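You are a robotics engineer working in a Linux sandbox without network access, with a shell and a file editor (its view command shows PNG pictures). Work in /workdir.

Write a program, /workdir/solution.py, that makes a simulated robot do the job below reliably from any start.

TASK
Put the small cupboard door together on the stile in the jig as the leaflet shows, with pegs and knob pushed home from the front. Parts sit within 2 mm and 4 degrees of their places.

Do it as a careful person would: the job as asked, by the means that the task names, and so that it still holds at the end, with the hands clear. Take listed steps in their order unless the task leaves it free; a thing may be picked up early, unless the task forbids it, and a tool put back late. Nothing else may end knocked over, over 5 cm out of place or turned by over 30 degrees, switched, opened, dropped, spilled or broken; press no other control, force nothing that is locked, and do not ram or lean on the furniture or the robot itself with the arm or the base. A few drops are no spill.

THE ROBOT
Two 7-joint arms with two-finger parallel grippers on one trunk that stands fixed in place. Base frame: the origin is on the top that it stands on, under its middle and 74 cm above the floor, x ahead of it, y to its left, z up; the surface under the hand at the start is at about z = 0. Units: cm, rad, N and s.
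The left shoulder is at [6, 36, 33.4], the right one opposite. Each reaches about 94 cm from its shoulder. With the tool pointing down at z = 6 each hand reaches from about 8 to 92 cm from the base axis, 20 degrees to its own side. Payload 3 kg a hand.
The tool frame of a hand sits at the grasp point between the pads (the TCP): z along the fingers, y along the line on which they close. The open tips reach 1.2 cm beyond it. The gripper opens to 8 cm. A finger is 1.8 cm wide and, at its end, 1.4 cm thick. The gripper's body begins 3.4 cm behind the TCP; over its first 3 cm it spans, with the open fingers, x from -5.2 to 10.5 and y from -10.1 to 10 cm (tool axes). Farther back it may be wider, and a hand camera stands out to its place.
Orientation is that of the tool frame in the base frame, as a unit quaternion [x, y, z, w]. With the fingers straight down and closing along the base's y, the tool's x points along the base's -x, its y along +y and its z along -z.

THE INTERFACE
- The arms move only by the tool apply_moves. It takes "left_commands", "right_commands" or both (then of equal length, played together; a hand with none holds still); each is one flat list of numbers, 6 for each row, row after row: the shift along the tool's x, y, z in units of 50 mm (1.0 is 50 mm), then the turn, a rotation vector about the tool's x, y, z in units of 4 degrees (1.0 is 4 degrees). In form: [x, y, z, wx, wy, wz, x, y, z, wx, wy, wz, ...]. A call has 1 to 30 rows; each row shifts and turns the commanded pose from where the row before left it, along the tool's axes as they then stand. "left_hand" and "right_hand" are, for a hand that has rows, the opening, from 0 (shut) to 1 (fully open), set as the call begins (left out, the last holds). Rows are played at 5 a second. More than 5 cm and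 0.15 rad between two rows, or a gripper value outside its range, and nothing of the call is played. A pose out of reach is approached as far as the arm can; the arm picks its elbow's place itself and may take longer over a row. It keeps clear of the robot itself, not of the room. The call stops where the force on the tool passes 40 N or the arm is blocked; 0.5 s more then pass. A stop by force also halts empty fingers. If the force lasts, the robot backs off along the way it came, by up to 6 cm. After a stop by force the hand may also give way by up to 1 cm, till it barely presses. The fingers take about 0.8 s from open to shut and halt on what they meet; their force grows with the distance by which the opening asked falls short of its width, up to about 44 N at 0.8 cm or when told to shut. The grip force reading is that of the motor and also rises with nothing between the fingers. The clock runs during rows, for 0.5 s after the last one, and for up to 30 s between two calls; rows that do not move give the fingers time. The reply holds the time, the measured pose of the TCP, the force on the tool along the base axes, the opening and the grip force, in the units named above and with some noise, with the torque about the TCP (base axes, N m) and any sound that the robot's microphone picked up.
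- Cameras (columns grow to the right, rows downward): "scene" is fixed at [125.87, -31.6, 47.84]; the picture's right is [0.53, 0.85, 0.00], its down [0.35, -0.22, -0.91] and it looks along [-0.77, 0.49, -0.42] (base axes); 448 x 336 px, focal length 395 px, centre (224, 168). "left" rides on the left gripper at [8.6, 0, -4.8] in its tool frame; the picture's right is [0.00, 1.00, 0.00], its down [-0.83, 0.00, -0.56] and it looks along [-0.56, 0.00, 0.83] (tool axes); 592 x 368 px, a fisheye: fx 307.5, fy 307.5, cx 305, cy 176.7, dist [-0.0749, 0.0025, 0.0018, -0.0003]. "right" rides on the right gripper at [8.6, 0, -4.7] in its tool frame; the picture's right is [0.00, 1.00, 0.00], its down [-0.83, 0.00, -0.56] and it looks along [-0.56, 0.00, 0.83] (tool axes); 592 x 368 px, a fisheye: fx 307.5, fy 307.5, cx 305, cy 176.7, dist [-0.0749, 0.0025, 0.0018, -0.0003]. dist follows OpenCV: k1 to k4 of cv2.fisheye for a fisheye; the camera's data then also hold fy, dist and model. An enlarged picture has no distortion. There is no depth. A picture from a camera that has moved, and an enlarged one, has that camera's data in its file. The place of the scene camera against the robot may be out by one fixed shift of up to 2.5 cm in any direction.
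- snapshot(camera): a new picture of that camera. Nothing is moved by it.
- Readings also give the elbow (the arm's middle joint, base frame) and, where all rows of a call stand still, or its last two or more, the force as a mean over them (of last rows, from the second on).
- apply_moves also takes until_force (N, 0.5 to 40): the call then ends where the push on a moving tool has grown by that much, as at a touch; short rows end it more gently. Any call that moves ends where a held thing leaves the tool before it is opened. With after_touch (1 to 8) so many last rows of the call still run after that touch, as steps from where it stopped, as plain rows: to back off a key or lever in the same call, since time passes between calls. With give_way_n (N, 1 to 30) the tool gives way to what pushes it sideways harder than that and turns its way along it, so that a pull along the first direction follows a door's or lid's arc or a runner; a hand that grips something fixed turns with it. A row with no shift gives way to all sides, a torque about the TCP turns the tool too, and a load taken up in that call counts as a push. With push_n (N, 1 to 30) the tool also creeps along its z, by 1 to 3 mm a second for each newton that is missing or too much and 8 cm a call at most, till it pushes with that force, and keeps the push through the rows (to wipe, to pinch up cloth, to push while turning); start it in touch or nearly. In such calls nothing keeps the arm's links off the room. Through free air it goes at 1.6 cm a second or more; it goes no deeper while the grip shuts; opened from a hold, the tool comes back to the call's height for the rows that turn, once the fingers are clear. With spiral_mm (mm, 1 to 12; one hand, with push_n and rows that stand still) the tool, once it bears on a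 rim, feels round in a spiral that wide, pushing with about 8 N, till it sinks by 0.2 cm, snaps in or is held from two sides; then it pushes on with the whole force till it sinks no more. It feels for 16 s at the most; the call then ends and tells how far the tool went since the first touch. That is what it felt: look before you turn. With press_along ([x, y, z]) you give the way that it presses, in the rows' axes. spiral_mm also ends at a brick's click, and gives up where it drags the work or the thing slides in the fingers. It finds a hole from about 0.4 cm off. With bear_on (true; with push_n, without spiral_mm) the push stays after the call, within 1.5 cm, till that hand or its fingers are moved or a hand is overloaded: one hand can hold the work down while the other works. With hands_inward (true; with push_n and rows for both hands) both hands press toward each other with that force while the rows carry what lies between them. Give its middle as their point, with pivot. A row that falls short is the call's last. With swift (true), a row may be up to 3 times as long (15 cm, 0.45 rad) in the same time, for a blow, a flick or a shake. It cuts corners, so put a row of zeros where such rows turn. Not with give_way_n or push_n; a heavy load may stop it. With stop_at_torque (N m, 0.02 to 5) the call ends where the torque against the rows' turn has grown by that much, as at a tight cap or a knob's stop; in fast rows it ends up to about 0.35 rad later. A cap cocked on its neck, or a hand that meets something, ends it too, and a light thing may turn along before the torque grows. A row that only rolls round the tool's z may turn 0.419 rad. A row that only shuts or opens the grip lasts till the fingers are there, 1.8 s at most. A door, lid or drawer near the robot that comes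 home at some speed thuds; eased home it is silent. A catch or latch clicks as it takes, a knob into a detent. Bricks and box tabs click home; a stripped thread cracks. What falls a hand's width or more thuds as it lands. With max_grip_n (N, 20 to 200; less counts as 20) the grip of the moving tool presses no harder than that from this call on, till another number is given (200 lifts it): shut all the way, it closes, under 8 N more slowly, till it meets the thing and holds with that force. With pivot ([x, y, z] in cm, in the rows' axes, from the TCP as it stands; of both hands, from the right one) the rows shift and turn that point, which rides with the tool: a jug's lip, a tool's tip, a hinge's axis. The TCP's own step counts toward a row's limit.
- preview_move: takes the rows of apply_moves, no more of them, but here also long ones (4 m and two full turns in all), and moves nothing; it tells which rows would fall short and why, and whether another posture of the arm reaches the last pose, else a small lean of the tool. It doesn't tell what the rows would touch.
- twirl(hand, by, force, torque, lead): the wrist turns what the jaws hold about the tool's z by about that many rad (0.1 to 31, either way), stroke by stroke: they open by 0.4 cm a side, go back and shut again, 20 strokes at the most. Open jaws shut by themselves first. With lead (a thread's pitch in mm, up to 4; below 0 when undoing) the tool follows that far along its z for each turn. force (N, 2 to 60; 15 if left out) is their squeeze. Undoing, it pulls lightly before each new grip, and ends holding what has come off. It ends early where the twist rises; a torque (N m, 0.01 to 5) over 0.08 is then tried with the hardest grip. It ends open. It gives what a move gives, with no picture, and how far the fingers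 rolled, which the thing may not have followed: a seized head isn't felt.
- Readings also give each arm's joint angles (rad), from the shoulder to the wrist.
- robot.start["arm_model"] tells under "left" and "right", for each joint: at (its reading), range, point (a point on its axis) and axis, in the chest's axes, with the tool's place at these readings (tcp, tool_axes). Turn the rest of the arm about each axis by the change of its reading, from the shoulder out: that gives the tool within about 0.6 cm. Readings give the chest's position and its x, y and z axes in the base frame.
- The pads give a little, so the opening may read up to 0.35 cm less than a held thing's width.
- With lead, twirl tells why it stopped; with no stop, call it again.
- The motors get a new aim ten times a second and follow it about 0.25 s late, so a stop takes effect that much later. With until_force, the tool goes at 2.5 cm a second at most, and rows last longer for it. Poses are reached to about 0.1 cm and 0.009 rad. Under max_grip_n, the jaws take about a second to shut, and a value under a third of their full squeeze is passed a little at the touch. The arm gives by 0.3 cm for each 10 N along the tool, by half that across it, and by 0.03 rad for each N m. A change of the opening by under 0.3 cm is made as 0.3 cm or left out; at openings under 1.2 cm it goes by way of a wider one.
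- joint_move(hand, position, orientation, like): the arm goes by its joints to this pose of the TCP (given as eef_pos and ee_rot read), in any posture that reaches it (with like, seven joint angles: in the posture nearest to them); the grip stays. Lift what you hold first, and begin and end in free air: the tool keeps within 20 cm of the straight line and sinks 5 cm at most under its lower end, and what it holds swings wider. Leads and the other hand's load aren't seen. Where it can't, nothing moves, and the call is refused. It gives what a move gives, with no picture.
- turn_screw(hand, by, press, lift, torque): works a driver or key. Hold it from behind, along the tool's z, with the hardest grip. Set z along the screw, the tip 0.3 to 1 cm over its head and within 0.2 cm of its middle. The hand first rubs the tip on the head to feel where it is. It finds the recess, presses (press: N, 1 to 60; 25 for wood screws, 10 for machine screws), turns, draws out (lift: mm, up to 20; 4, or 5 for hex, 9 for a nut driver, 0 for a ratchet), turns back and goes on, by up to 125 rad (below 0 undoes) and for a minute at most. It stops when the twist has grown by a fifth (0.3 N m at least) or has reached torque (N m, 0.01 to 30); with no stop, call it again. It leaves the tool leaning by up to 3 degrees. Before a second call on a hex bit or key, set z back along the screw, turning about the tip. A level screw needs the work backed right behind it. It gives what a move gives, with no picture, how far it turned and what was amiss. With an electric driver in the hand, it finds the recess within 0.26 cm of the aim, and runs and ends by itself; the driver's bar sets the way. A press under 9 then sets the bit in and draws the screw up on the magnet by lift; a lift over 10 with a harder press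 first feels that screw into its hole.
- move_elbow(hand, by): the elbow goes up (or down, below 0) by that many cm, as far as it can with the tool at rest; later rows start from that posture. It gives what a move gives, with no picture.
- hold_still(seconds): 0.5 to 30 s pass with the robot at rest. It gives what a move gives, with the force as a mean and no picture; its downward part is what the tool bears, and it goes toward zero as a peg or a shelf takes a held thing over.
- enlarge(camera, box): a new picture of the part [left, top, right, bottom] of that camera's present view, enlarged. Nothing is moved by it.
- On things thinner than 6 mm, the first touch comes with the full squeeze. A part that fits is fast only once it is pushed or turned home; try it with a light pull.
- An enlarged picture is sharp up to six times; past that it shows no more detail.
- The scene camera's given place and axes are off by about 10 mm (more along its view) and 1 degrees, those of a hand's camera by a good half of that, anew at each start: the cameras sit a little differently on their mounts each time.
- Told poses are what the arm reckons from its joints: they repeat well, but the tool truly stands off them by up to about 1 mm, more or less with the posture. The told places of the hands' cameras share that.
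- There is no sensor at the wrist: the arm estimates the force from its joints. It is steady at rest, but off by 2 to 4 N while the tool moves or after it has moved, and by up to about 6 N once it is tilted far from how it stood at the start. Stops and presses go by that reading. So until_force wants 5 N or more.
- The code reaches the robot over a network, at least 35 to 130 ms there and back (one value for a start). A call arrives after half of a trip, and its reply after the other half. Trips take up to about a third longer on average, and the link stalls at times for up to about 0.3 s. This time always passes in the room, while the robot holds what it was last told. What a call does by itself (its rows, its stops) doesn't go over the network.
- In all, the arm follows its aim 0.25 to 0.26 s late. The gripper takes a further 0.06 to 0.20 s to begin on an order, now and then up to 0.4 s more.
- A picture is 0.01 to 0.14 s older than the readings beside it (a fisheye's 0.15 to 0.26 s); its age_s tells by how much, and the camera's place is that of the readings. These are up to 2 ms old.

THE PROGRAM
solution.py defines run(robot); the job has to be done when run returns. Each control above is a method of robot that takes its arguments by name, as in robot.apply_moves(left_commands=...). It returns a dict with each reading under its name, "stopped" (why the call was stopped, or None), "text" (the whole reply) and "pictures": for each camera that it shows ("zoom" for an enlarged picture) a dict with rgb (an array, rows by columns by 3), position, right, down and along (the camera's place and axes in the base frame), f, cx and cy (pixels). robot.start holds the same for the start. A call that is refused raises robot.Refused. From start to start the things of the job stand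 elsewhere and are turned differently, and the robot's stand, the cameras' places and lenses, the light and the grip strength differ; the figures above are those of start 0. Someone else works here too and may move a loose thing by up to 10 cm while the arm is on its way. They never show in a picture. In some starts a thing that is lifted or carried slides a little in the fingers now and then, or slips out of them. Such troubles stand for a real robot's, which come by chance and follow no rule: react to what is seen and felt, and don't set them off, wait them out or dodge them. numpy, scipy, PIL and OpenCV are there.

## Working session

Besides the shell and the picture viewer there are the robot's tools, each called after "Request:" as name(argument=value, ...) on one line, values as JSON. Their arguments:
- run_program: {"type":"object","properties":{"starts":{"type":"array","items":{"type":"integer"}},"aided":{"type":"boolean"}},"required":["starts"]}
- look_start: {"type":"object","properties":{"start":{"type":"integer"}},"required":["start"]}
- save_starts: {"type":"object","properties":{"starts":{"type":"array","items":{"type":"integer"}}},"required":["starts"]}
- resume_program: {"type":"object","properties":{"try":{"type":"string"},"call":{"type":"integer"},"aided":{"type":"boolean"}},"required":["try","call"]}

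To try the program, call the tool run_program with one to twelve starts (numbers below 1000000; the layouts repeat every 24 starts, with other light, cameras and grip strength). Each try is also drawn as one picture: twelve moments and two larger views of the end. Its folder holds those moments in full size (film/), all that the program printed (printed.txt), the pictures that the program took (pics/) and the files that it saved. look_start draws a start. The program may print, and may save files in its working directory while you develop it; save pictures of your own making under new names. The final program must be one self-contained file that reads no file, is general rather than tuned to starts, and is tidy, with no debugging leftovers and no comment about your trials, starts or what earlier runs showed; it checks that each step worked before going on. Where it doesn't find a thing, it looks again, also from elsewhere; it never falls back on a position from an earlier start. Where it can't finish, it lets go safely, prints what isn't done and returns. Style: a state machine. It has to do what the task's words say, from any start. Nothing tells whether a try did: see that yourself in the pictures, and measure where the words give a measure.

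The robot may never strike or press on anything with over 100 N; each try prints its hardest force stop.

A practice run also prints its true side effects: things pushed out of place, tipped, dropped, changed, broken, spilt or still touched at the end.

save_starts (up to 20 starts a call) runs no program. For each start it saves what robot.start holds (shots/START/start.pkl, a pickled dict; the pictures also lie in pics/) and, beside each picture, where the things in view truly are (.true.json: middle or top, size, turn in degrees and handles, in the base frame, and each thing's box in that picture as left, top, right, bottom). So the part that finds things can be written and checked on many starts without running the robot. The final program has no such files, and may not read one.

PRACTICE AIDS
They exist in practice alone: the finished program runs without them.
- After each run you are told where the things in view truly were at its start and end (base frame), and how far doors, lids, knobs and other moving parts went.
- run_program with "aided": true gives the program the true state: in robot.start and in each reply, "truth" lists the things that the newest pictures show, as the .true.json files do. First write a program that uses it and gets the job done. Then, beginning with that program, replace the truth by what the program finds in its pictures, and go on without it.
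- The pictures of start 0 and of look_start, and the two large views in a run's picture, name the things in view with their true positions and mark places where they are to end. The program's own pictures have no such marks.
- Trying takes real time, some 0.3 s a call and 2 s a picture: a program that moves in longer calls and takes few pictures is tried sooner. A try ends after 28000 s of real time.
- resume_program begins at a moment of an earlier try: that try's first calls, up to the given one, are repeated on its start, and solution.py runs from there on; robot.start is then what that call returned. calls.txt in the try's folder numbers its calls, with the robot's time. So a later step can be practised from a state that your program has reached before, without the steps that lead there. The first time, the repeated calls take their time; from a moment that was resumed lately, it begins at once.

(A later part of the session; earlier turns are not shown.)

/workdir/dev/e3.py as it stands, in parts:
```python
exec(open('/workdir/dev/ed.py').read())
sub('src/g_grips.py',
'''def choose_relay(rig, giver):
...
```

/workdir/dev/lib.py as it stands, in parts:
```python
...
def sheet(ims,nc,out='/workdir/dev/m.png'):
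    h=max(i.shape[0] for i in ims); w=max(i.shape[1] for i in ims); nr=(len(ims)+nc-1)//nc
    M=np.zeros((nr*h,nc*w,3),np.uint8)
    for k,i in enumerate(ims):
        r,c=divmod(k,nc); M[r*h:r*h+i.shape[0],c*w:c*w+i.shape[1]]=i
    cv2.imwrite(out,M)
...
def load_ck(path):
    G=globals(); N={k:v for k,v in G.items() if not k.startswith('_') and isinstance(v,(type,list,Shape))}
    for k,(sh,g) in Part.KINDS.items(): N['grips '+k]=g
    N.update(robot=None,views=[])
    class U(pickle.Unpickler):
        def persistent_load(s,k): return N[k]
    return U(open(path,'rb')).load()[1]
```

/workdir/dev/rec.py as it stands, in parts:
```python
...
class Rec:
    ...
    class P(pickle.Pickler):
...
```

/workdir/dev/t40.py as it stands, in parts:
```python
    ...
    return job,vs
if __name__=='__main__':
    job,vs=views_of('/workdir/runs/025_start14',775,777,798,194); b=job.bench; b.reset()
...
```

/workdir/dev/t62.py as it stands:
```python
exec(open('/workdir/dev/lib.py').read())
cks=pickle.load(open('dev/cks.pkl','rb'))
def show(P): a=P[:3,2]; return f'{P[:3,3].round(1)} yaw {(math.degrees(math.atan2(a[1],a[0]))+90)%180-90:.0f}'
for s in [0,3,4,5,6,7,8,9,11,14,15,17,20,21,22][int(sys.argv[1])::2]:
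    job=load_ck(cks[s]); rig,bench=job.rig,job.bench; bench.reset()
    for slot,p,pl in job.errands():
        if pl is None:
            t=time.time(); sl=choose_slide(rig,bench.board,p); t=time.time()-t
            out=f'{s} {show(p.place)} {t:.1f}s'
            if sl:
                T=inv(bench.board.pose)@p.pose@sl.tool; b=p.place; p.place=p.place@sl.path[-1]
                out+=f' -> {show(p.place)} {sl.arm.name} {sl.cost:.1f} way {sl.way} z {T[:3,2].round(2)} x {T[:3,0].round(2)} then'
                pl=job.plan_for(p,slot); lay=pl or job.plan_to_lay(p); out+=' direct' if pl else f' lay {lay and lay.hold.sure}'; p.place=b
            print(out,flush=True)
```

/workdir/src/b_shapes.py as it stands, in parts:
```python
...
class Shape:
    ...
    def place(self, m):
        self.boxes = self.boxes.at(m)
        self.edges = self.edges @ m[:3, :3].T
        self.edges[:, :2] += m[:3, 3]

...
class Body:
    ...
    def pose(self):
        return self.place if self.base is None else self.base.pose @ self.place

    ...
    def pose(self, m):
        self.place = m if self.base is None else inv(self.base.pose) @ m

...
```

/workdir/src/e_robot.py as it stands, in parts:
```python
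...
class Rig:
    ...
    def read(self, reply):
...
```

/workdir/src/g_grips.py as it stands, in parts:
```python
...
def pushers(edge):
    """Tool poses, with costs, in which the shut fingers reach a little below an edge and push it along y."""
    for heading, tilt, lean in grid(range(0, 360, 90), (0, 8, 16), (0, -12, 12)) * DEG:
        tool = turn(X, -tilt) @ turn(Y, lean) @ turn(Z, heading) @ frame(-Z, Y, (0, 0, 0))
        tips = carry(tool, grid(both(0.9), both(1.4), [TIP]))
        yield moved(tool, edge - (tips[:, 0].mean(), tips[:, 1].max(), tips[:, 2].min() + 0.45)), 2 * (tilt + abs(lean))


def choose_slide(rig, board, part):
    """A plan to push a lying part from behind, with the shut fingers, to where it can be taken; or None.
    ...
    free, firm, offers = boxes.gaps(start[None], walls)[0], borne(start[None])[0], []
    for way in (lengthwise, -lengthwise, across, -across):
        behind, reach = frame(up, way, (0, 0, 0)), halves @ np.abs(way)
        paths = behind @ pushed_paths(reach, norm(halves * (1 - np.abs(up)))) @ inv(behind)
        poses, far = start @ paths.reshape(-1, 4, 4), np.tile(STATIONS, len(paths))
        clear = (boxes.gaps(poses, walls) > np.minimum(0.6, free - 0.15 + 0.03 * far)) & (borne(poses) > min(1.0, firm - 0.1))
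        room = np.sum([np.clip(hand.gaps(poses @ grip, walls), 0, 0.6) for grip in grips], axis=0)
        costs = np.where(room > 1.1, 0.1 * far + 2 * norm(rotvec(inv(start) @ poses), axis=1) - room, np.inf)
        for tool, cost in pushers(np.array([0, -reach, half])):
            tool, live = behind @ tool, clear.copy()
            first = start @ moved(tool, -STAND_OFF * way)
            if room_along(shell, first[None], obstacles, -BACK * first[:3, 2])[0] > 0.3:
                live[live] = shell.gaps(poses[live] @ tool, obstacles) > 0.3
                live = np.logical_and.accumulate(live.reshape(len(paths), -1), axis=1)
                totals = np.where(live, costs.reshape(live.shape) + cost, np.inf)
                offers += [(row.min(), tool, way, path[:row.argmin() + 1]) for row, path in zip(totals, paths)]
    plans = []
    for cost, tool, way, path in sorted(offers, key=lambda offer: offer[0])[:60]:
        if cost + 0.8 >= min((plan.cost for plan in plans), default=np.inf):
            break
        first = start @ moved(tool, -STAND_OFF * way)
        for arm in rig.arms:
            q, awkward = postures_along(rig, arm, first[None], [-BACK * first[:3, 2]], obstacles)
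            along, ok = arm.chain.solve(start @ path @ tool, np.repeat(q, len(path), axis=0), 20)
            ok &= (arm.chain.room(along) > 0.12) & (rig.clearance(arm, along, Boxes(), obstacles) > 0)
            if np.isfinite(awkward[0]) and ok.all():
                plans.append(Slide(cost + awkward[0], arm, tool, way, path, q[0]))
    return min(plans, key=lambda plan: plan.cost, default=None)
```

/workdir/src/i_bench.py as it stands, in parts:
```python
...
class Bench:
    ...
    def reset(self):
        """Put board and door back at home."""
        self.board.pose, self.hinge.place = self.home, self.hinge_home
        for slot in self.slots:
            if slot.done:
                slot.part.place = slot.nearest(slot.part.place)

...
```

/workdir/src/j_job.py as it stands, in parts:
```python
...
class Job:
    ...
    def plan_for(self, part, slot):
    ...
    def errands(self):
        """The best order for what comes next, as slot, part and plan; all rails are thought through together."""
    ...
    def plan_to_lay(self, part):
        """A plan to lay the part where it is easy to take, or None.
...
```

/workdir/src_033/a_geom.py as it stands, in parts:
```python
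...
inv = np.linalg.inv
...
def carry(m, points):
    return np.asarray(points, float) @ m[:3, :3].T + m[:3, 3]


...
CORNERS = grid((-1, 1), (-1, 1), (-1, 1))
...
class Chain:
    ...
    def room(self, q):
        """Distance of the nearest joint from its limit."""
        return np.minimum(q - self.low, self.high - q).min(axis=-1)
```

```bash
cd /workdir; cat src/e_robot.py; cat dev/lib.py
```

```text
# ----------------------------------------------------------------------------
# The arms: clearance, paths, moves and pictures
# ----------------------------------------------------------------------------
class Trouble(Exception):
    """A step did not work."""


class NoWay(Trouble):
    """An arm cannot get to where it should."""


class Knock(Trouble):
    """An arm met something in what should have been free air."""


class Arm(Body):
    """One arm. As a body it is its tool frame, on which a held part rides."""

    def __init__(self, name, model, chest):
        super().__init__(name, None, np.eye(4))
        self.name, self.chain = name, Chain(model, chest)
        self.lens = Lens()
        self.q, self.gap, self.squeeze = self.chain.at, 8.0, 0.0
        self.aim = None                       # the pose last commanded, from which rows go on
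        self.load, self.hold = None, None     # the part in the hand, and how it was taken
        shoulder, _, upper, elbow, wrist, _, flange = self.chain.points
        bend, side, back = self.chain.axes[3], self.chain.axes[5], -self.chain.tool[:3, 2]
        fore = self.chain.axes[4] * np.sign(self.chain.axes[4] @ (wrist - elbow))
        balls = [(1, shoulder + s * (upper - shoulder), 6.3) for s in (0.45, 0.7, 0.95)]
        balls += [(2, elbow + s * bend, 5.8) for s in (-6, 0, 6)]
        balls += [(4, wrist - s * fore + t * side, r) for s, t, r in
                  ((35, 0, 5.8), (29, 0, 5.8), (23, 0, 5.6), (18, 5, 4.6), (12, 8, 4), (6, 9, 4), (0, 8, 5.2))]
        balls += [(5, wrist + s * side, 5.2) for s in (-1, 3)]
        balls += [(5, flange + s * back, 4.8) for s in (7.5, 11, 14.5)]
        self.ball_links, self.ball_points, self.ball_radii = (np.array(c) for c in zip(*balls))
        self.column = Boxes.span(both(8, shoulder[0]), both(8, shoulder[1]), (0, shoulder[2] + 6))
        self.column += Boxes.span((shoulder[0] - 16, shoulder[0] + 9), both(10, shoulder[1]), (0, 14))

    def balls(self, links):
        m = links[:, self.ball_links]
        return np.einsum("nkab,kb->nka", m[..., :3, :3], self.ball_points) + m[..., :3, 3]

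    def limbs(self, q=None, swell=0.9):
        """Boxes round the links."""
        links = self.chain.links(self.q if q is None else q)
        poses = links[0, self.ball_links].copy()
        poses[:, :3, 3] = self.balls(links)[0]
        return Boxes(poses, swell * self.ball_radii[:, None] * np.ones(3))

    @property
    def boxes(self):
        return (HAND + fingers(self.gap)).at(self.pose) + self.limbs()


class Rig:
    """The robot, and the bodies that it has to keep clear of."""

    def __init__(self, robot):
        self.robot, self.rng = robot, np.random.default_rng(1)
        start = robot.start
        chest = pose(np.array(start["chest axes"]).T, start["chest position"])
        self.arms = self.left, self.right = [Arm(n, start["arm_model"][n], chest) for n in ("left", "right")]
        self.scene_lens = Lens()
        self.cameras = start["pictures"]
        self.room = (Boxes.span((-40, 140), both(120), (-20, 0)) + Boxes.span((-20, 5.5), both(5), (0, 110))
                     + Boxes.span((-40, 6), both(26), (0, 15)) + self.left.column + self.right.column)
        self.bodies, self.unseen = [], Boxes()
        self.read(start)
        for arm in self.arms:
            arm.aim = arm.pose

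    def other(self, arm):
        return self.right if arm is self.left else self.left

    def read(self, reply):
        for arm in self.arms:
            if arm.name + "_eef_pos" in reply:
                arm.pose = pose(Rotation.from_quat(reply[arm.name + "_ee_rot"]).as_matrix(),
                                reply[arm.name + "_eef_pos"])
                arm.q = np.array(reply[arm.name + "_joint angles"])
                arm.gap, arm.squeeze = reply[arm.name + "_finger_gap"], reply[arm.name + "_gripper_force"]
                arm.force = np.array(reply[arm.name + "_wrist_force"])  # DBG
        return reply

    # -- clearance -----------------------------------------------------------
    def all_but(self, body):
        """The room and all that stands in it, but for the body and what rides on it."""
        return self.room + self.unseen + boxes_of([b for b in self.bodies if body not in b.lineage()])

    def obstacles(self, arm):
        return self.all_but(arm) + self.other(arm).boxes.grown(1.0)

    def shell(self, arm, gap=None):
        """The hand with what it holds, in the tool frame."""
        boxes = HAND + fingers(arm.gap if gap is None else gap)
        return boxes + arm.load.shape.boxes.at(arm.load.place) if arm.load else boxes

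    def clearances(self, arm, q, shell, obstacles):
        """How far hand and links stay from each obstacle, and lastly from each other, in each posture.

        The links count as 1.5 cm thicker.
        """
        links = arm.chain.links(q)
        tools, balls = links[:, 6] @ arm.chain.tool, arm.balls(links)
        gaps = obstacles.distances(balls[:, 2:].reshape(-1, 3)).reshape(len(obstacles), len(links), -1)
        gaps = np.minimum((gaps - arm.ball_radii[2:]).min(axis=2).T - 1.5, shell.gap_table(tools, obstacles))
        own = np.einsum("nba,nkb->nka", tools[:, :3, :3], balls[:, :11] - tools[:, None, :3, 3])
        own = (shell + HAND).distances(own.reshape(-1, 3)).min(axis=0).reshape(len(links), -1) - arm.ball_radii[:11]
        return np.column_stack([gaps, own.min(axis=1) - 0.5])

    def clearance(self, arm, q, shell, obstacles):
        return self.clearances(arm, q, shell, obstacles).min(axis=1)

    def postures(self, arm, goals, tries=8):
        """Postures for each goal, (goals, tries, 7), and how awkward each is (inf where it falls short)."""
        goals = np.reshape(goals, (-1, 4, 4))
        chain = arm.chain
        seeds = np.tile(chain.at, (len(goals), tries, 1))
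        way = goals[:, :3, 3] - 15 * goals[:, :3, 2] - chain.points[0]
        seeds[..., 0] = chain.axes[0, 2] * np.arctan2(way[:, 1], way[:, 0])[:, None]
        seeds[..., 1:6] = 0.5, 0, 1.8, 0, 1.2
        seeds[..., 6] = np.resize([0.8, -2.4, -0.8], tries)
        seeds[:, 4:, :6] += self.rng.normal(size=seeds[:, 4:, :6].shape) * [0.3, 0.2, 0.4, 0.2, 1.0, 0.4]
        seeds[:, 3] = arm.q
        q, ok = chain.solve(np.repeat(goals, tries, axis=0), seeds, 36, 0.08)
        cost = (4 * np.maximum(0.45 - chain.room(q), 0) + 0.8 * np.abs(q[:, 2]) + 0.2 * np.abs(q[:, 4])
                + 3 * np.maximum(0.85 - q[:, 3], 0) + 2 * np.maximum(0.35 - q[:, 5], 0))
        ok &= (chain.room(q) > 0.12) & (q[:, 3] > 0.6)
        return q.reshape(len(goals), tries, 7), np.where(ok, cost, np.inf).reshape(len(goals), tries)

    def reachable(self, arm, goals, shell, obstacles, margin, tries=8):
        """For each goal the best posture that is clear, and its awkwardness."""
        q, cost = self.postures(arm, goals, tries)
        ok = np.isfinite(cost)
        if ok.any():
            cost[ok] = np.where(self.clearance(arm, q[ok], shell, obstacles) > margin, cost[ok], np.inf)
        best = (cost + 0.1 * norm(q - arm.q, axis=2)).argmin(axis=1)
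        rows = np.arange(len(q))
        return q[rows, best], cost[rows, best]

    # -- moves ---------------------------------------------------------------
    def leg_is_clear(self, arm, a, b, shell, obstacles, margins, most):
        """Tells whether a move is clear, be it straight in the joints or straight in space.

        The room that it needs grows from the margins at its ends up to the most.
        """
        share = np.linspace(0, 1, 4 + int(np.abs(b - a) @ [30, 30, 20, 20, 10, 10, 5]))
        q = a + share[:, None] * (b - a)
        tools = arm.chain.forward(q)
        path = tools[:, :3, 3]
        way = unit(path[-1] - path[0])
        along = np.clip((path - path[0]) @ way, 0, norm(path[-1] - path[0]))
        if (norm(path - path[0] - along[:, None] * way, axis=1).max() > 17
                or path[:, 2].min() < min(path[0, 2], path[-1, 2]) - 4):
            return False
        away = norm(path - path[[0, -1], None], axis=2)[..., None]
        need = np.maximum(margins[:, None] + 0.1 * away, np.minimum(margins[:, None] + 0.4 * (away - 4), 0))
        need = np.minimum(need.min(axis=0), most)
        straight = tools[0] @ twist(np.outer(share, np.append(np.zeros(3), rotvec(inv(tools[0]) @ tools[-1]))))
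        straight[:, :3, 3] = path[0] + np.outer(share, path[-1] - path[0])
        return all((self.clearances(arm, q[part], shell, obstacles) > need[part]).all()
                   and (shell.gap_table(straight[part], obstacles) > need[part, :-1]).all()
                   for part in (slice(2, None, 5), slice(None)))

    def route(self, arm, goal, barred):
        """Postures that lead to the goal posture in clear joint moves."""
        shell, obstacles = self.shell(arm), self.obstacles(arm)
        nodes = np.array([arm.q, goal])
        for count, most in ((0, 2.9), (20, 2.9), (30, 2.0), (40, 1.5), (60, 1.0)):
            if count:
                ends = arm.chain.forward(nodes[:2])
                shares = np.concatenate([[0, 1, 0, 1, 0, 1, 0.5, 0.5], self.rng.uniform(0, 1, count)])
                seeds = arm.q + shares[:, None] * (goal - arm.q)
                aims = arm.chain.forward(seeds)
                aims[:, :3, 3] = ends[0, :3, 3] + shares[:, None] * (ends[1, :3, 3] - ends[0, :3, 3])
                aims[:2] = ends @ shift(z=-4 - 0.1 * count)
                aims[2:8, 2, 3] += 6, 6, 16, 16, 8, 20
                aims[8:, :3, 3] += self.rng.normal(size=(count, 3)) * [7, 7, 0]
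                aims[8:, 2, 3] = self.rng.uniform(22, 48, count)
                extra = arm.chain.solve(aims, seeds, 12)[0]
                extra = extra[(self.clearance(arm, extra, shell, obstacles) > 1.5) & (arm.chain.room(extra) > 0.1)]
                nodes = np.vstack([nodes, extra])
            margins = self.clearances(arm, nodes, shell, obstacles) - 0.25
            margins = np.minimum(margins, np.clip(margins.min(axis=1, keepdims=True), 0.1, most / 2))
            costs = norm(nodes[:, None] - nodes[None], axis=2) + 1.0
            for a, b in barred:
                costs[np.ix_(norm(nodes - a, axis=1) < 0.1, norm(nodes - b, axis=1) < 0.1)] = np.inf
            clear = set()
            for _ in range(60):
                _, before = dijkstra(costs, indices=0, return_predecessors=True)
                if before[1] < 0:
                    break
                path = [1]
                while path[0]:
                    path.insert(0, before[path[0]])
                for a, b in zip(path, path[1:]):
                    if (a, b) not in clear and not self.leg_is_clear(arm, nodes[a], nodes[b], shell, obstacles,
                                                                     margins[[a, b]], most):
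                        costs[a, b] = np.inf
                        break
                    clear.add((a, b))
                else:
                    return nodes[path[1:]]
        raise NoWay(f"no clear way for the {arm.name} arm")

    def travel(self, arm, goal):
        """Go through free air to the goal posture. A short leg that the joints refuse is felt along in a line."""
        barred = []
        for _ in range(10):
            for q in self.route(arm, goal, barred):
                aim = arm.chain.forward(q)[0]
                try:
                    reply = self.read(self.robot.joint_move(
                        hand=arm.name, position=aim[:3, 3].tolist(), like=q.tolist(),
                        orientation=Rotation.from_matrix(aim[:3, :3]).as_quat().tolist()))
                except self.robot.Refused:
                    if np.dot(apart(arm.pose, aim), (1, 15)) > 18:
                        barred.append((arm.q, q))
                        break
                    reply = self.play(arm, self.rows(arm.aim, aim, 1.0), until_force=12)
                arm.aim = aim
                if reply["stopped"] or apart(arm.pose, aim)[0] > 1:
                    arm.aim = arm.pose
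                    raise Knock(f"the {arm.name} arm was stopped on its way: {reply['stopped']}")
            else:
                self.read(self.robot.hold_still(seconds=0.7))
                return
        raise NoWay(f"the {arm.name} arm refuses every way")

    def go(self, arm, goal, margin=0.5):
        q, cost = self.reachable(arm, goal, self.shell(arm), self.obstacles(arm), margin, 24)
        if not np.isfinite(cost[0]):
            raise NoWay(f"out of the {arm.name} arm's reach")
        self.travel(arm, q[0])

    def play(self, arm, rows, **options):
        """Play rows of shifts (cm) and turns (rad); the reply is that of the last call made."""
        rows = np.reshape(rows, (-1, 6))
        for some in np.split(rows, range(30, len(rows), 30)):
            options[arm.name + "_commands"] = (some / ([5.0] * 3 + [4 * DEG] * 3)).ravel().tolist()
            reply = self.read(self.robot.apply_moves(**options))
            start, arm.aim = arm.aim, functools.reduce(np.matmul, twist(some), arm.aim)
            if "row's line" in (reply["stopped"] or ""):
                way = arm.aim[:3, 3] - start[:3, 3]
                arm.aim = between(start, arm.aim, (arm.middle - start[:3, 3]) @ way / max(way @ way, 1e-6))
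            elif reply["stopped"] or "push_n" in options:
                arm.aim = arm.pose
            log("aim?", arm.name, untwist(inv(arm.aim) @ arm.pose)) if apart(arm.aim, arm.pose)[0] > 0.15 and "until_force" not in options else None  # DBG
            if reply["stopped"]:
                break
        return reply

    @staticmethod
    def rows(start, goal, step):
        far, angle = apart(start, goal)
        count = max(1, math.ceil(far / step), math.ceil(angle / min(0.1, 0.08 * step)))
        marks = [between(start, goal, k / count) for k in range(count + 1)]
        return [untwist(inv(a) @ b) for a, b in zip(marks, marks[1:])]

    def glide(self, arm, goal, step=1.5, **options):
        """Move the tool on a straight line, by so many cm a row. Tells whether nothing stopped it."""
        return not self.play(arm, self.rows(arm.aim, goal, step), **options)["stopped"]

    def settle(self, arm, goal, step=1.5):
        """Glide through free air, and see that the tool is there."""
        for _ in range(3):
            if not self.glide(arm, goal, step):
                raise Knock(f"the {arm.name} hand met something")
            far, angle = apart(arm.pose, goal)
            if far < 0.14 and angle < 0.014:
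                return
            arm.aim = arm.pose
        if far > 0.4 or angle > 0.04:
            raise Trouble(f"the {arm.name} hand falls short")

    def jaws(self, arm, gap):
        """Set the fingers' opening; a stop halts them, so they are told again."""
        for _ in range(3):
            if not self.play(arm, np.zeros((1, 6)), **{arm.name + "_hand": float(np.clip(gap / 8, 0, 1))})["stopped"]:
                return

    # -- pictures ------------------------------------------------------------
    def view_of(self, picture, arm):
        own = Boxes() if arm is None else (HAND.only([0]) + fingers(arm.gap)).at(arm.pose)
        others = boxes_of([a for a in self.arms if a is not arm])
        return View(picture, arm.lens if arm else self.scene_lens, own.grown(0.12) + others, self.arms)

    def picture(self, arm, points):
        """An enlarged picture of the points by the arm's camera, or by the scene camera for None."""
        name = arm.name if arm else "scene"
        data = self.cameras[name]
        camera = arm.pose @ CAMERA_MOUNT @ arm.lens.fix if arm else View(data, self.scene_lens).pose
        p = carry(inv(camera), points)
        corners = np.clip(p[:, :2] / np.maximum(p[:, 2:], 0.5), -0.95, 0.95)
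        corners = grid(*np.transpose([corners.min(axis=0), corners.max(axis=0)]))
        if arm:
            angle = np.arctan(norm(corners, axis=1))[:, None]
            corners = unit(corners) * angle * (1 + data["dist"][0] * angle ** 2)
        size = np.array(data["rgb"].shape[1::-1])
        pixels = corners * data["f"] + [data["cx"], data["cy"]]
        low, high = np.clip(pixels.min(axis=0), 0, size), np.clip(pixels.max(axis=0), 0, size)
        half = np.clip((high - low) / 2, size / 12, 190)
        middle = np.clip((low + high) / 2, np.minimum(half, size / 2), np.maximum(size - half, size / 2))
        box = np.concatenate([np.maximum(middle - half, 0), np.minimum(middle + half, size)])
        return self.view_of(self.robot.enlarge(camera=name, box=box.round().astype(int).tolist())["pictures"]["zoom"], arm)

    def viewpoint(self, arm, target, eyes, penalties=None, unlike=()):
        """A clear posture from which the arm's camera, at one of the eyes, looks at the target.

        Cameras that are turned as in the views named by unlike count as worse.
        """
        goals, costs = [], []
        for k, eye in enumerate(eyes):
            aim = frame(target - eye, np.cross(target - eye, [0.6, 0.8, 0.01]), eye)
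            for roll in np.arange(10) * math.pi / 5:
                camera = aim @ turn(Z, roll) @ turn(X, -0.08)
                goals.append(camera @ inv(CAMERA_MOUNT))
                costs.append((0 if penalties is None else penalties[k])
                             + sum(max(0, camera[:3, 1] @ v.told[:3, 1]) ** 2 for v in unlike))
        goals, costs = np.array(goals), np.array(costs, float)
        shell, obstacles = self.shell(arm), self.obstacles(arm)
        keep = (goals[:, 2, 2] < 0.2) & (shell.gaps(goals, obstacles) > 2)
        if not keep.any():
            return None, np.inf
        q, cost = self.reachable(arm, goals[keep], shell, obstacles, 1.5, 5)
        cost += costs[keep] + 0.3 * norm(q - arm.q, axis=1)
        return q[cost.argmin()], cost.min()

    def park(self, arm, wide=False):
        """Draw the arm back, high on its own side; if wide, well out to that side."""
        shoulder = arm.chain.points[0]
        goals = [frame(-Z, Y, shoulder * [1, out, 0] + [ahead, 0, 46]) for ahead, out in ((33, 1.35), (20, 1.85))[wide:]]
        if all(apart(arm.pose, goal)[0] > 3 for goal in goals):
            self.go(arm, goals[0])

    def bring(self, arm, q):
        """Get the other arm out of the way, and go to the posture."""
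        other = self.other(arm)
        across = arm.balls(arm.chain.links(q))[0, :, 1] * np.sign(other.chain.points[0, 1])
        self.park(other, wide=bool(across.max() > 22))
        self.travel(arm, q)
import pickle,glob,time,sys
exec(''.join(open(f).read() for f in sorted(glob.glob('/workdir/src/*.py'))))
def log(*a): print(*a)
def keep(*a): pass
np.set_printoptions(precision=3,suppress=True,linewidth=150)
def draw(v,bodies,sc=1,extra=()):
    im=cv2.resize(v.rgb[...,::-1].copy(),None,fx=sc,fy=sc,interpolation=cv2.INTER_CUBIC if sc>=1 else cv2.INTER_AREA)
    scr=boxes_of(list(bodies)+list(extra))
    for k,b in enumerate(bodies):
        pts,n=v.outline(b,scr,900)
        if len(pts):
            px,_=v.project(carry(b.pose,pts))
            for p in (px+0.5)*sc: cv2.circle(im,(int(p[0]),int(p[1])),0,[(0,255,0),(0,0,255),(255,0,255),(0,255,255)][k%4],-1)
    return im
def sheet(ims,nc,out='/workdir/dev/m.png'):
    h=max(i.shape[0] for i in ims); w=max(i.shape[1] for i in ims); nr=(len(ims)+nc-1)//nc
    M=np.zeros((nr*h,nc*w,3),np.uint8)
    for k,i in enumerate(ims):
        r,c=divmod(k,nc); M[r*h:r*h+i.shape[0],c*w:c*w+i.shape[1]]=i
    cv2.imwrite(out,M)
def ortho(v,F,xr,yr,s,grid=1):
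    A,Bq=np.meshgrid(np.arange(xr[0],xr[1],1/s)+.5/s,np.arange(yr[0],yr[1],1/s)+.5/s)
    px,ok=v.project(carry(F,np.dstack([A,Bq,0*A])))
    im=cv2.remap(v.rgb[...,::-1].copy(),px.astype('f4'),None,cv2.INTER_CUBIC)
    for g in np.arange(math.ceil(xr[0]/grid)*grid,xr[1],grid):
        x=int((g-xr[0])*s); im[::4,x]=(0,255,0); cv2.putText(im,f'{g:g}',(x,12),0,.4,(0,0,255),1)
    for g in np.arange(math.ceil(yr[0]/grid)*grid,yr[1],grid):
        y=int((g-yr[0])*s); im[y,::4]=(0,255,0); cv2.putText(im,f'{g:g}',(0,y),0,.4,(0,0,255),1)
    return im
def unpack(r):
    if isinstance(r,str): return r
    r['pictures']={c:{**p,'rgb':cv2.imdecode(np.frombuffer(p['rgb'],np.uint8),1)} for c,p in r['pictures'].items()}; return r
def records(d):
    f=open(d+'/rec.pkl','rb')
    while True:
        try: n,kw,r=pickle.load(f)
        except EOFError: return
        yield n,kw,unpack(r)
class End(BaseException): pass
class Replay:
    class Refused(Exception): pass
    def __init__(s,d,upto=10**9):
        s.it=records(d); s.start=next(s.it)[2]; s.n=0; s.upto=upto; s.truth=s.start.get('truth'); s.time=0
    def __getattr__(s,name):
        def call(**kw):
            s.n+=1
            try: n,k,r=next(s.it)
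            except StopIteration: raise End('end')
            if n!=name or s.n>s.upto: raise End(f'call {s.n}: recorded {n}, asked {name}')
            if isinstance(r,str): raise s.Refused(r)
            s.time=r.get('time',s.time)
            if r.get('truth'): s.truth=r['truth']
            return r
        return call
def true_things(start):
    import json
    T={}
    for c in ['scene','right','left']:
        for t in json.load(open(f'/workdir/shots/{start%24}/pics/000_{c}.true.json'))['things']: T[t['name'],tuple(t['centre'])]=t
    return list(T.values())
def true_board(start):
    b=[t for t in true_things(start) if t['name']=='door board'][0]; return shift(*b['centre'][:2],0)@turn(Z,135*DEG)
def load_views(d):
    it=records(d); st=next(it)[2]
    class R: start=st
    rig=Rig(R); arms={"left": rig.left, "right": rig.right, "scene": None}
    v0=[rig.view_of(p, arms[n]) for n,p in st['pictures'].items()]; vs=[]; truth={}
    for n,kw,r in it:
        if isinstance(r,str): continue
        rig.read(r)
        for t in r.get('truth') or []: truth[t['name'],tuple(t['centre'])]=t
        if n=='enlarge': vs.append(rig.view_of(r['pictures']['zoom'],arms[kw['camera']])); vs[-1].cam=kw['camera']
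    return rig,v0,vs,list(truth.values())
def calibrated(d):
    s=int(d.split('start')[1]); rig,v0,vs,truth=load_views(d)
    B,sc=find_board(v0,rig.rng); B,sc=find_board(vs,rig.rng,B)
    board=Body('board',BOARD,B); hinge=Body('hinge',HINGE_STILE,HINGE_AT,board)
    stile=Body('stile',KNOB_STILE,shift(0,-11,3)@turn(X,math.pi),board)
    panels=[Body('panel',PANEL,shift(x,y,6.45),board) for x,y in PANEL_RACKS]
    L=[rig.left.lens,rig.right.lens,rig.scene_lens]
    sl={board:[3,3,.05,.001,.001,.1],hinge:None,stile:None,panels[0]:None,panels[1]:None}
    fit(vs,sl,rough=(3,2,1.2,.7),reach=(.5,.3,.2,.1),lenses=L,count=200)
    return rig,vs,list(sl),true_things(s)
def cached(d):
    s=int(d.split('start')[1]); rig,v0,vs,truth=load_views(d); B,L=pickle.load(open('/workdir/dev/cache.pkl','rb'))[d]
    rig.left.lens.fix,rig.right.lens.fix,rig.scene_lens.fix=L
    board=Body('board',BOARD,B); hinge=Body('hinge',HINGE_STILE,HINGE_AT,board)
    stile=Body('stile',KNOB_STILE,shift(0,-11,3)@turn(X,math.pi),board)
    panels=[Body('panel',PANEL,shift(x,y,6.45),board) for x,y in PANEL_RACKS]
    pins=[Body('peg',PEG,shift(x,y,CRADLE_TOP),board) for x,y in PEG_CRADLES]+[Body('knob',KNOB,shift(*KNOB_CRADLE,CRADLE_TOP),board)]
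    return rig,vs,[board,hinge,stile]+panels+pins,true_things(s)
SURVEYS=sorted(glob.glob('/workdir/runs/009*')+glob.glob('/workdir/runs/010*'))
def load_ck(path):
    G=globals(); N={k:v for k,v in G.items() if not k.startswith('_') and isinstance(v,(type,list,Shape))}
    for k,(sh,g) in Part.KINDS.items(): N['grips '+k]=g
    N.update(robot=None,views=[])
    class U(pickle.Unpickler):
        def persistent_load(s,k): return N[k]
    return U(open(path,'rb')).load()[1]
```

```bash
cd /workdir; export OMP_NUM_THREADS=1; dev/build.sh; (python3 dev/t62.py 0 > /tmp/a0.txt 2>&1 &  python3 dev/t62.py 1 > /tmp/a1.txt 2>&1; wait); cat /tmp/a0.txt /tmp/a1.txt; sed -n '/^Slide/,$p' src_033/g_grips.py; sed -n '/def slide/,/def grasp/p' src_033/j_job.py
```

```text
2874 solution.py
0 [-29.7 -16.9   2.4] yaw -43 1.0s
4 [-5.7 12.4  2.5] yaw 10 1.1s
6 [-16.4   0.7   2.4] yaw -44 1.4s
8 [-9.4 12.9  2.4] yaw -28 1.4s -> [-22.3  15.5   2.4] yaw 2 left -0.8 way [0. 0. 1.] z [ 0.13 -0.06 -0.99] x [-0.47 -0.89 -0.  ] then direct
11 [-2.1 11.1  2.4] yaw 10 1.5s -> [-17.   11.1   2.4] yaw -5 right -0.1 way [0. 0. 1.] z [ 0.  0. -1.] x [ 0.18 -0.98 -0.  ] then direct
15 [-18.9   0.6   2.4] yaw -39 1.3s -> [-15.1  -2.    2.4] yaw -61 right 0.6 way [-0. -0. -1.] z [ 0.13  0.16 -0.98] x [-0.78  0.63  0.  ] then direct
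20 [ -4.8 -15.    2.4] yaw 15 1.4s
20 [-5.8 10.6  2.4] yaw 14 1.2s
22 [ -2.7 -15.5   2.4] yaw 3 1.7s
3 [-5.6 13.8  2.4] yaw 2 1.9s -> [-19.1  14.7   2.4] yaw -6 left -1.7 way [0. 0. 1.] z [ 0.  0. -1.] x [ 0.03 -1.   -0.  ] then direct
3 [-30.   -2.5   2.4] yaw -80 1.1s
5 [-2.8 12.5  2.5] yaw -37 1.2s
7 [-29.7  -3.4   2.4] yaw -85 1.0s -> [-30.    2.6   2.4] yaw 88 right -0.9 way [-0. -0. -1.] z [ 0.21  0.02 -0.98] x [-0.97 -0.09 -0.21] then direct
9 [-4.2 12.9  2.4] yaw -2 1.6s -> [13.7 14.2  2.4] yaw 6 right 1.3 way [-0. -0. -1.] z [ 0.  0. -1.] x [0.03 1.   0.  ] then lay True
14 [ 2.5 16.2  2.4] yaw 14 1.7s
17 [-14.9  22.9   5.1] yaw 88 0.0s
17 [-6.2 19.6  1. ] yaw 5 1.1s
21 [-17.7  19.7   1.6] yaw 2 2.3s -> [-4.3 21.5  1.6] yaw 10 right -1.5 way [0. 0. 1.] z [ 0.  0. -1.] x [-0.04  1.    0.  ] then direct
21 [-30.3  -7.    2.4] yaw -84 1.6s -> [-33.3  -7.3   2.4] yaw -84 right -2.5 way [1. 0. 0.] z [-0.  0. -1.] x [-0.1  1.   0. ] then lay True
Slide = collections.namedtuple("Slide", "cost arm tool target q")
PRESS_GAP = 3.6


def choose_slide(rig, board, part):
    """A plan to press on a lying part with both fingertips and slide it to where it can be taken; or None."""
    obstacles, start, boxes = rig.all_but(part), part.pose, part.shape.boxes
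    halves = (np.abs(boxes.poses[:, :3, 3]) + boxes.halves).max(axis=0)
    level, length = np.abs(start[2, :3]).argmax(), halves.argmax()
    if abs(start[2, level]) < 0.98 or level == length or part.bottom > DECK + 0.6:
        return None
    half, up, lengthwise = halves[level], np.sign(start[2, level]) * np.eye(3)[level], np.eye(3)[length]
    walls = obstacles.only(obstacles.poses[:, 2, 3] + obstacles.halves[:, 2] > start[2, 3] - half + 0.5)
    moves = grid(np.arange(-30, 31, 2), np.arange(-8, 9), np.arange(-60, 61, 15) * DEG)
    moves = moves[norm(moves * [1, 1, 5], axis=1) > 1.9]
    moves[:, :2] = moves[:, :2] @ board.pose[:2, :2].T

    def along(moves, share):
        return shift(*part.middle) @ on_table(share * moves) @ shift(*-part.middle) @ start

    def borne(poses):
        spots = [(poses @ shift(*s * lengthwise))[:, :3, 3] for s in (-2.5, 2.5)]
        ground = [35, 17] if start[2, 3] - half > DECK / 2 else [50, 34]
        return np.minimum(ground - np.abs(carry(inv(board.pose), spots)[..., :2]), 1.5).min(axis=(0, 2))

    shares = np.linspace(1, 0.1, 10)
    free, firm = boxes.gaps(start[None], walls)[0], borne(start[None])[0]
    for share in shares:
        poses = along(moves, share)
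        moves = moves[(boxes.gaps(poses, walls) > min(0.6, free - 0.1 + 0.7 * share))
                      & (borne(poses) > min(1.0, firm - 0.1))]
    across = np.cross(up, lengthwise)
    grips = [frame(-up, side * across, (1.45 - half) * up + spot * halves[length] * lengthwise)
             for side in (-1, 1) for spot in (-0.5, 0, 0.5)]
    hand = HAND + fingers(2 * halves @ np.abs(across) + 2.2)
    room = np.sum([np.clip(hand.gaps(along(moves, 1) @ grip, walls), 0, 0.6) for grip in grips], axis=0)
    costs = 0.1 * norm(moves[:, :2], axis=1) + 2 * np.abs(moves[:, 2]) - room
    order = [k for k in np.argsort(costs) if room[k] > 1.1][:80]
    moves, costs, plans = moves[order], costs[order], []
    for side, lean, arm in itertools.product((-1, 1), (0, -0.25, 0.25, -0.5, 0.5), rig.arms):
        tool = frame(-up, side * lengthwise, half * up) @ turn(Y, lean) @ shift(-0.9 * np.sign(lean), 0, -TIP)
        shell = HAND + fingers(PRESS_GAP)
        if not len(moves) or room_along(shell, (start @ tool)[None], obstacles, -BACK * (start @ tool)[:3, 2])[0] < 0.5:
            continue
        q, cost = postures_along(rig, arm, (start @ tool)[None], [-BACK * (start @ tool)[:3, 2]], obstacles)
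        total, now = costs + cost[0] + 2 * abs(lean), np.repeat(q, len(moves), axis=0)
        for share in shares[::-1]:
            live = np.isfinite(total)
            if live.any():
                now[live], ok = arm.chain.solve(along(moves[live], share) @ tool, now[live], 10)
                ok &= (arm.chain.room(now[live]) > 0.12) & (rig.clearance(arm, now[live], shell, obstacles) > 0.5)
                total[live] += np.where(ok, 0, np.inf)
        k = total.argmin()
        if np.isfinite(total[k]):
            plans.append(Slide(total[k], arm, tool, along(moves[k:k + 1], 1)[0], q[0]))
    return min(plans, key=lambda plan: plan.cost, default=None)
    def slide(self):
        """Press on a lying part with both fingertips and draw it along."""
        rig, part, plan, arm = self.rig, self.part, self.plan, self.plan.arm
        log("=====", "slide", arm.name, untwist(part.place), untwist(inv(self.bench.board.pose) @ plan.target))  # DBG
        if not self.approach(arm, part, plan.q, PRESS_GAP):
            return State.CHOOSE
        touch = part.pose @ plan.tool
        rig.settle(arm, moved(touch, 0.8 * Z))
        if rig.glide(arm, moved(touch, -0.7 * Z), 0.2, until_force=5) or abs(arm.middle[2] - touch[2, 3]) > 0.5:
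            raise Trouble(f"the fingertips did not meet the {part.kind}'s top")
        grip = inv(part.pose) @ arm.pose
        rig.glide(arm, moved(arm.pose, -0.25 * Z), 0.15)
        log("pressing", arm.force)  # DBG
        rig.glide(arm, moved(plan.target @ grip, -0.25 * Z), 0.5, until_force=16)
        log("slid", arm.force)  # DBG
        reached = arm.pose @ inv(grip)
        part.pose = moved(reached, (part.middle[2] - reached[2, 3]) * Z)
        rig.glide(arm, moved(arm.pose, 1.5 * Z))
        arm.aim = arm.pose
        rig.glide(arm, arm.pose @ shift(z=-BACK))
        if not self.bench.refit(part, arm, 3.0, 0.5):
            self.bench.lose(part, part.middle)
        return State.CHOOSE

    def grasp(self, arm, part, hold, before):
```

```bash
cd /workdir; export OMP_NUM_THREADS=1; cat > dev/t63.py <<'EOF'
exec(open('/workdir/dev/lib.py').read())
cks=pickle.load(open('dev/cks.pkl','rb'))
def top(job,extra=()):
    bench=job.bench; S=8; im=np.full((60*S,100*S,3),255,np.uint8); Bi=inv(bench.board.pose)
    def px(p): return np.column_stack([(p[:,0]+50)*S,(40-p[:,1])*S]).astype(np.int32)
    for b,col in [(b,(0,0,0) if not isinstance(b,Part) else (0,0,255)) for b in job.rig.bodies]+list(extra):
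        bx=b.boxes if hasattr(b,'boxes') else b
        for m,h in zip(bx.poses,bx.halves):
            c=carry(Bi@m,CORNERS*h); cv2.polylines(im,[cv2.convexHull(px(c))],True,col,1)
    return im
if __name__=='__main__':
  ims=[]
  for s in map(int,sys.argv[1:]):
    job=load_ck(cks[s]); job.bench.reset(); im=top(job); cv2.putText(im,str(s),(10,30),0,1,(0,0,0),2); ims.append(im)
    print(s,job.bench.board.pose[:3,3])
  sheet(ims,2)
EOF
python3 dev/t63.py 4 20 17 5
```

```text
4 [54.001 21.545  0.158]
20 [54.1   21.549  0.132]
17 [47.007  0.377  0.022]
5 [47.01   0.332  0.024]
```

View /workdir/dev/m.png

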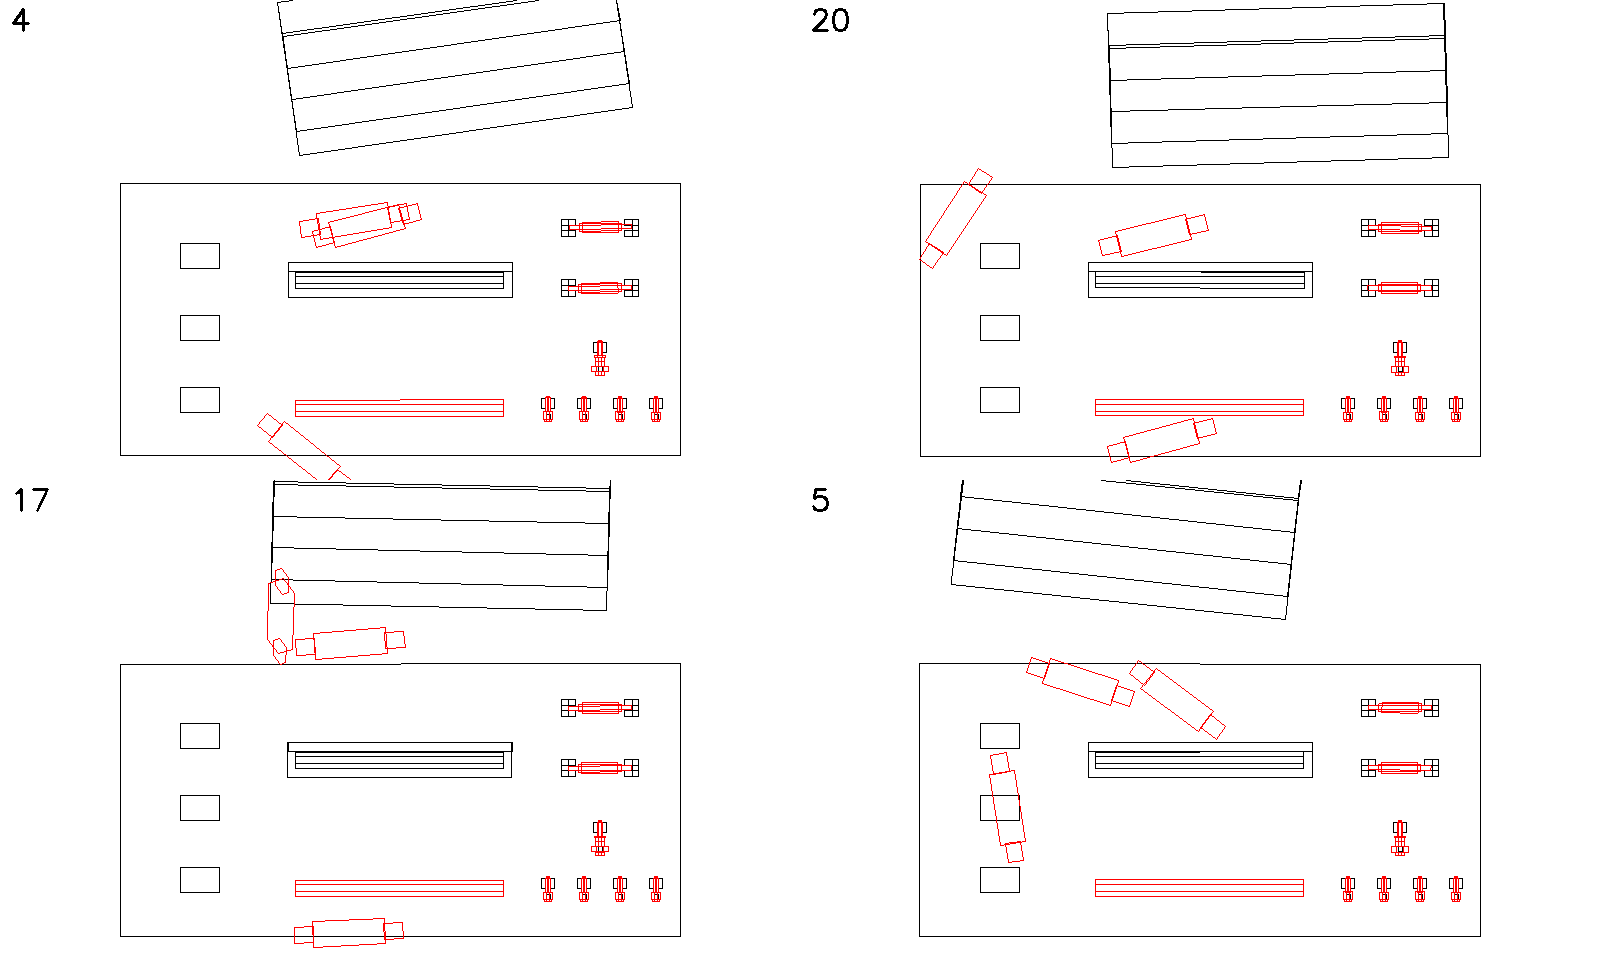

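```bash
cd /workdir; export OMP_NUM_THREADS=1; cat > dev/t64.py <<'EOF'
exec(open('/workdir/dev/lib.py').read())
cks=pickle.load(open('dev/cks.pkl','rb'))
def show(P): a=P[:3,2]; return f'{P[:3,3].round(1)} yaw {(math.degrees(math.atan2(a[1],a[0]))+90)%180-90:.0f}'
for s in map(int,sys.argv[1:]):
    job=load_ck(cks[s]); rig,bench=job.rig,job.bench; bench.reset()
    E=job.errands()
    print(s,[(slot.name,show(p.place),pl and round(pl.cost,1)) for slot,p,pl in E])
    for slot,p,pl in E:
        if pl is None:
            t=time.time(); sl=choose_slide(rig,bench.board,p); t=time.time()-t
            lay=job.plan_to_lay(p)
            out=f'   {show(p.place)} {t:.1f}s lay {lay and (lay.hold.sure, round(lay.cost,1))}'
            if sl:
                T=inv(bench.board.pose)@p.pose@sl.tool; b=p.place; p.place=p.place@sl.path[-1]
                out+=f' -> {show(p.place)} {sl.arm.name} {sl.cost:.1f} way {sl.way} z {T[:3,2].round(2)} x {T[:3,0].round(2)} then'
                pl=job.plan_for(p,slot); lay=pl or job.plan_to_lay(p); out+=' direct' if pl else f' lay {lay and lay.hold.sure}'; p.place=b
            print(out,flush=True)
        slot.part,p.base,p.place,p.slot=p,bench.hinge,slot.place,slot
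EOF
(python3 dev/t64.py 4 17 > /tmp/a0.txt 2>&1 &  python3 dev/t64.py 20 5 > /tmp/a1.txt 2>&1; wait); cat /tmp/a0.txt /tmp/a1.txt; grep -H "slide\|slid " runs/03[234]_start{28,44,76,41,68,4,20,17}/log.txt 2>/dev/null | cut -c1-220
```

```text
4 [('middle rail', '[-4.1 11.8  4.5] yaw 15', np.float64(4.9)), ('end rail', '[-11.9 -16.7   2.4] yaw -39', np.float64(1.9)), ('end rail', '[-5.7 12.4  2.5] yaw 10', None)]
   [-5.7 12.4  2.5] yaw 10 1.6s lay (False, np.float64(4.4)) -> [-17.5  13.    2.4] yaw -13 right -0.4 way [0. 0. 1.] z [ 0.04 -0.23 -0.97] x [-0.16  0.96 -0.23] then direct
17 [('middle rail', '[ -6.4 -16.6   2.4] yaw 3', np.float64(3.1)), ('end rail', '[-14.9  22.9   5.1] yaw 88', None), ('end rail', '[-6.2 19.6  1. ] yaw 5', None)]
   [-14.9  22.9   5.1] yaw 88 0.0s lay (False, np.float64(3.8))
   [-6.2 19.6  1. ] yaw 5 1.2s lay None
20 [('middle rail', '[ -4.8 -15.    2.4] yaw 15', None), ('end rail', '[-30.5  12.7   2.4] yaw 57', np.float64(2.3)), ('end rail', '[-5.8 10.6  2.4] yaw 14', None)]
   [ -4.8 -15.    2.4] yaw 15 1.4s lay (False, np.float64(4.0))
   [-5.8 10.6  2.4] yaw 14 1.2s lay None
5 [('middle rail', '[-24.1  -1.    5. ] yaw -81', np.float64(1.8)), ('end rail', '[-15.   14.8   2.5] yaw -18', np.float64(2.8)), ('end rail', '[-2.8 12.5  2.5] yaw -37', None)]
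   [-2.8 12.5  2.5] yaw -37 1.0s lay (False, np.float64(7.0))
runs/034_start76/log.txt:[78 t155] ===== slide right [-5.736 12.4    2.493  1.268 -1.099 -1.068] [-21.736  15.4     2.509   1.268  -1.099  -1.068]
runs/034_start76/log.txt:[88 t188] slid [-2.2  2.3  3.9]
runs/032_start4/log.txt:[102 t196] ===== slide right [-5.745 12.412  2.476 -1.288  1.08  -1.091] [-21.745  15.412   2.481  -1.288   1.08   -1.091]
runs/032_start4/log.txt:[112 t230] slid [-1.6  2.5  7.9]
```

```bash
cd /workdir; export OMP_NUM_THREADS=1; cat > dev/t65.py <<'EOF'
exec(open('/workdir/dev/lib.py').read())
import inspect
cks=pickle.load(open('dev/cks.pkl','rb'))
src=open('src/g_grips.py').read(); src=src[src.index('def choose_slide'):]
src=src.replace("        for tool, cost in pushers(","        C=np.logical_and.accumulate(clear.reshape(len(paths),-1),axis=1); print('way',(inv(board.pose)@start)[:3,:3]@way,'free',round(free,2),'firm',firm,'clear len',C.sum(1),'goal',(C&np.isfinite(costs.reshape(C.shape))).sum(1),'maxroom',np.where(C,room.reshape(C.shape),0).max(1).round(1)); n0=len(offers)\n        for tool, cost in pushers(")
src=src.replace("    plans = []\n","        print('   pushers ok',(len(offers)-n0)//len(paths),'finite',sum(np.isfinite(o[0]) for o in offers[n0:]))\n    plans = []\n")
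src=src.replace("            if np.isfinite(awkward[0]) and ok.all():","            print(round(cost,1),arm.name,awkward,ok*1) if np.isfinite(cost) else None\n            if np.isfinite(awkward[0]) and ok.all():")
exec(src)
for s in map(int,sys.argv[1:]):
    job=load_ck(cks[s]); rig,bench=job.rig,job.bench; bench.reset()
    E=job.errands()
    for k,(slot,p,pl) in enumerate(E):
        if k==2: print(s,choose_slide(rig,bench.board,p) is not None)
        slot.part,p.base,p.place,p.slot=p,bench.hinge,slot.place,slot
EOF
python3 dev/t65.py 17 20
```

```text
way [ 0.997  0.079 -0.   ] free 0.61 firm 1.5 clear len [ 2  2  2  2  2  8 14  0  0  0  0  0  0] goal [0 0 0 0 0 0 0 0 0 0 0 0 0] maxroom [0. 0. 0. 0. 0. 0. 0. 0. 0. 0. 0. 0. 0.]
   pushers ok 9 finite 0
way [-0.997 -0.079  0.   ] free 0.61 firm 1.5 clear len [0 0 0 0 0 0 0 0 0 0 0 0 0] goal [0 0 0 0 0 0 0 0 0 0 0 0 0] maxroom [0. 0. 0. 0. 0. 0. 0. 0. 0. 0. 0. 0. 0.]
   pushers ok 8 finite 0
way [-0.079  0.997  0.001] free 0.61 firm 1.5 clear len [1 1 1 1 1 1 1 1 1 1 1 1 1] goal [0 0 0 0 0 0 0 0 0 0 0 0 0] maxroom [0. 0. 0. 0. 0. 0. 0. 0. 0. 0. 0. 0. 0.]
   pushers ok 0 finite 0
way [ 0.079 -0.997 -0.001] free 0.61 firm 1.5 clear len [0 0 0 0 0 0 0 0 0 0 0 0 0] goal [0 0 0 0 0 0 0 0 0 0 0 0 0] maxroom [0. 0. 0. 0. 0. 0. 0. 0. 0. 0. 0. 0. 0.]
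   pushers ok 7 finite 0
17 False
way [-0.972 -0.235 -0.   ] free 0.8 firm 1.5 clear len [1 1 1 1 1 1 0 0 0 0 0 0 0] goal [0 0 0 0 0 0 0 0 0 0 0 0 0] maxroom [0. 0. 0. 0. 0. 0. 0. 0. 0. 0. 0. 0. 0.]
   pushers ok 0 finite 0
way [0.972 0.235 0.   ] free 0.8 firm 1.5 clear len [ 5  5  7 13 12 12 13  0  0  0  0  0  0] goal [0 0 0 0 0 0 0 0 0 0 0 0 0] maxroom [0. 0. 0. 0. 0. 0. 0. 0. 0. 0. 0. 0. 0.]
   pushers ok 10 finite 0
way [ 0.235 -0.972 -0.   ] free 0.8 firm 1.5 clear len [0 0 0 0 0 0 0 0 0 0 0 0 0] goal [0 0 0 0 0 0 0 0 0 0 0 0 0] maxroom [0. 0. 0. 0. 0. 0. 0. 0. 0. 0. 0. 0. 0.]
   pushers ok 9 finite 0
way [-0.235  0.972  0.   ] free 0.8 firm 1.5 clear len [3 3 3 3 3 3 3 2 2 2 2 2 2] goal [0 0 0 0 0 0 0 0 0 0 0 0 0] maxroom [0. 0. 0. 0. 0. 0. 0. 0. 0. 0. 0. 0. 0.]
   pushers ok 0 finite 0
20 False
```

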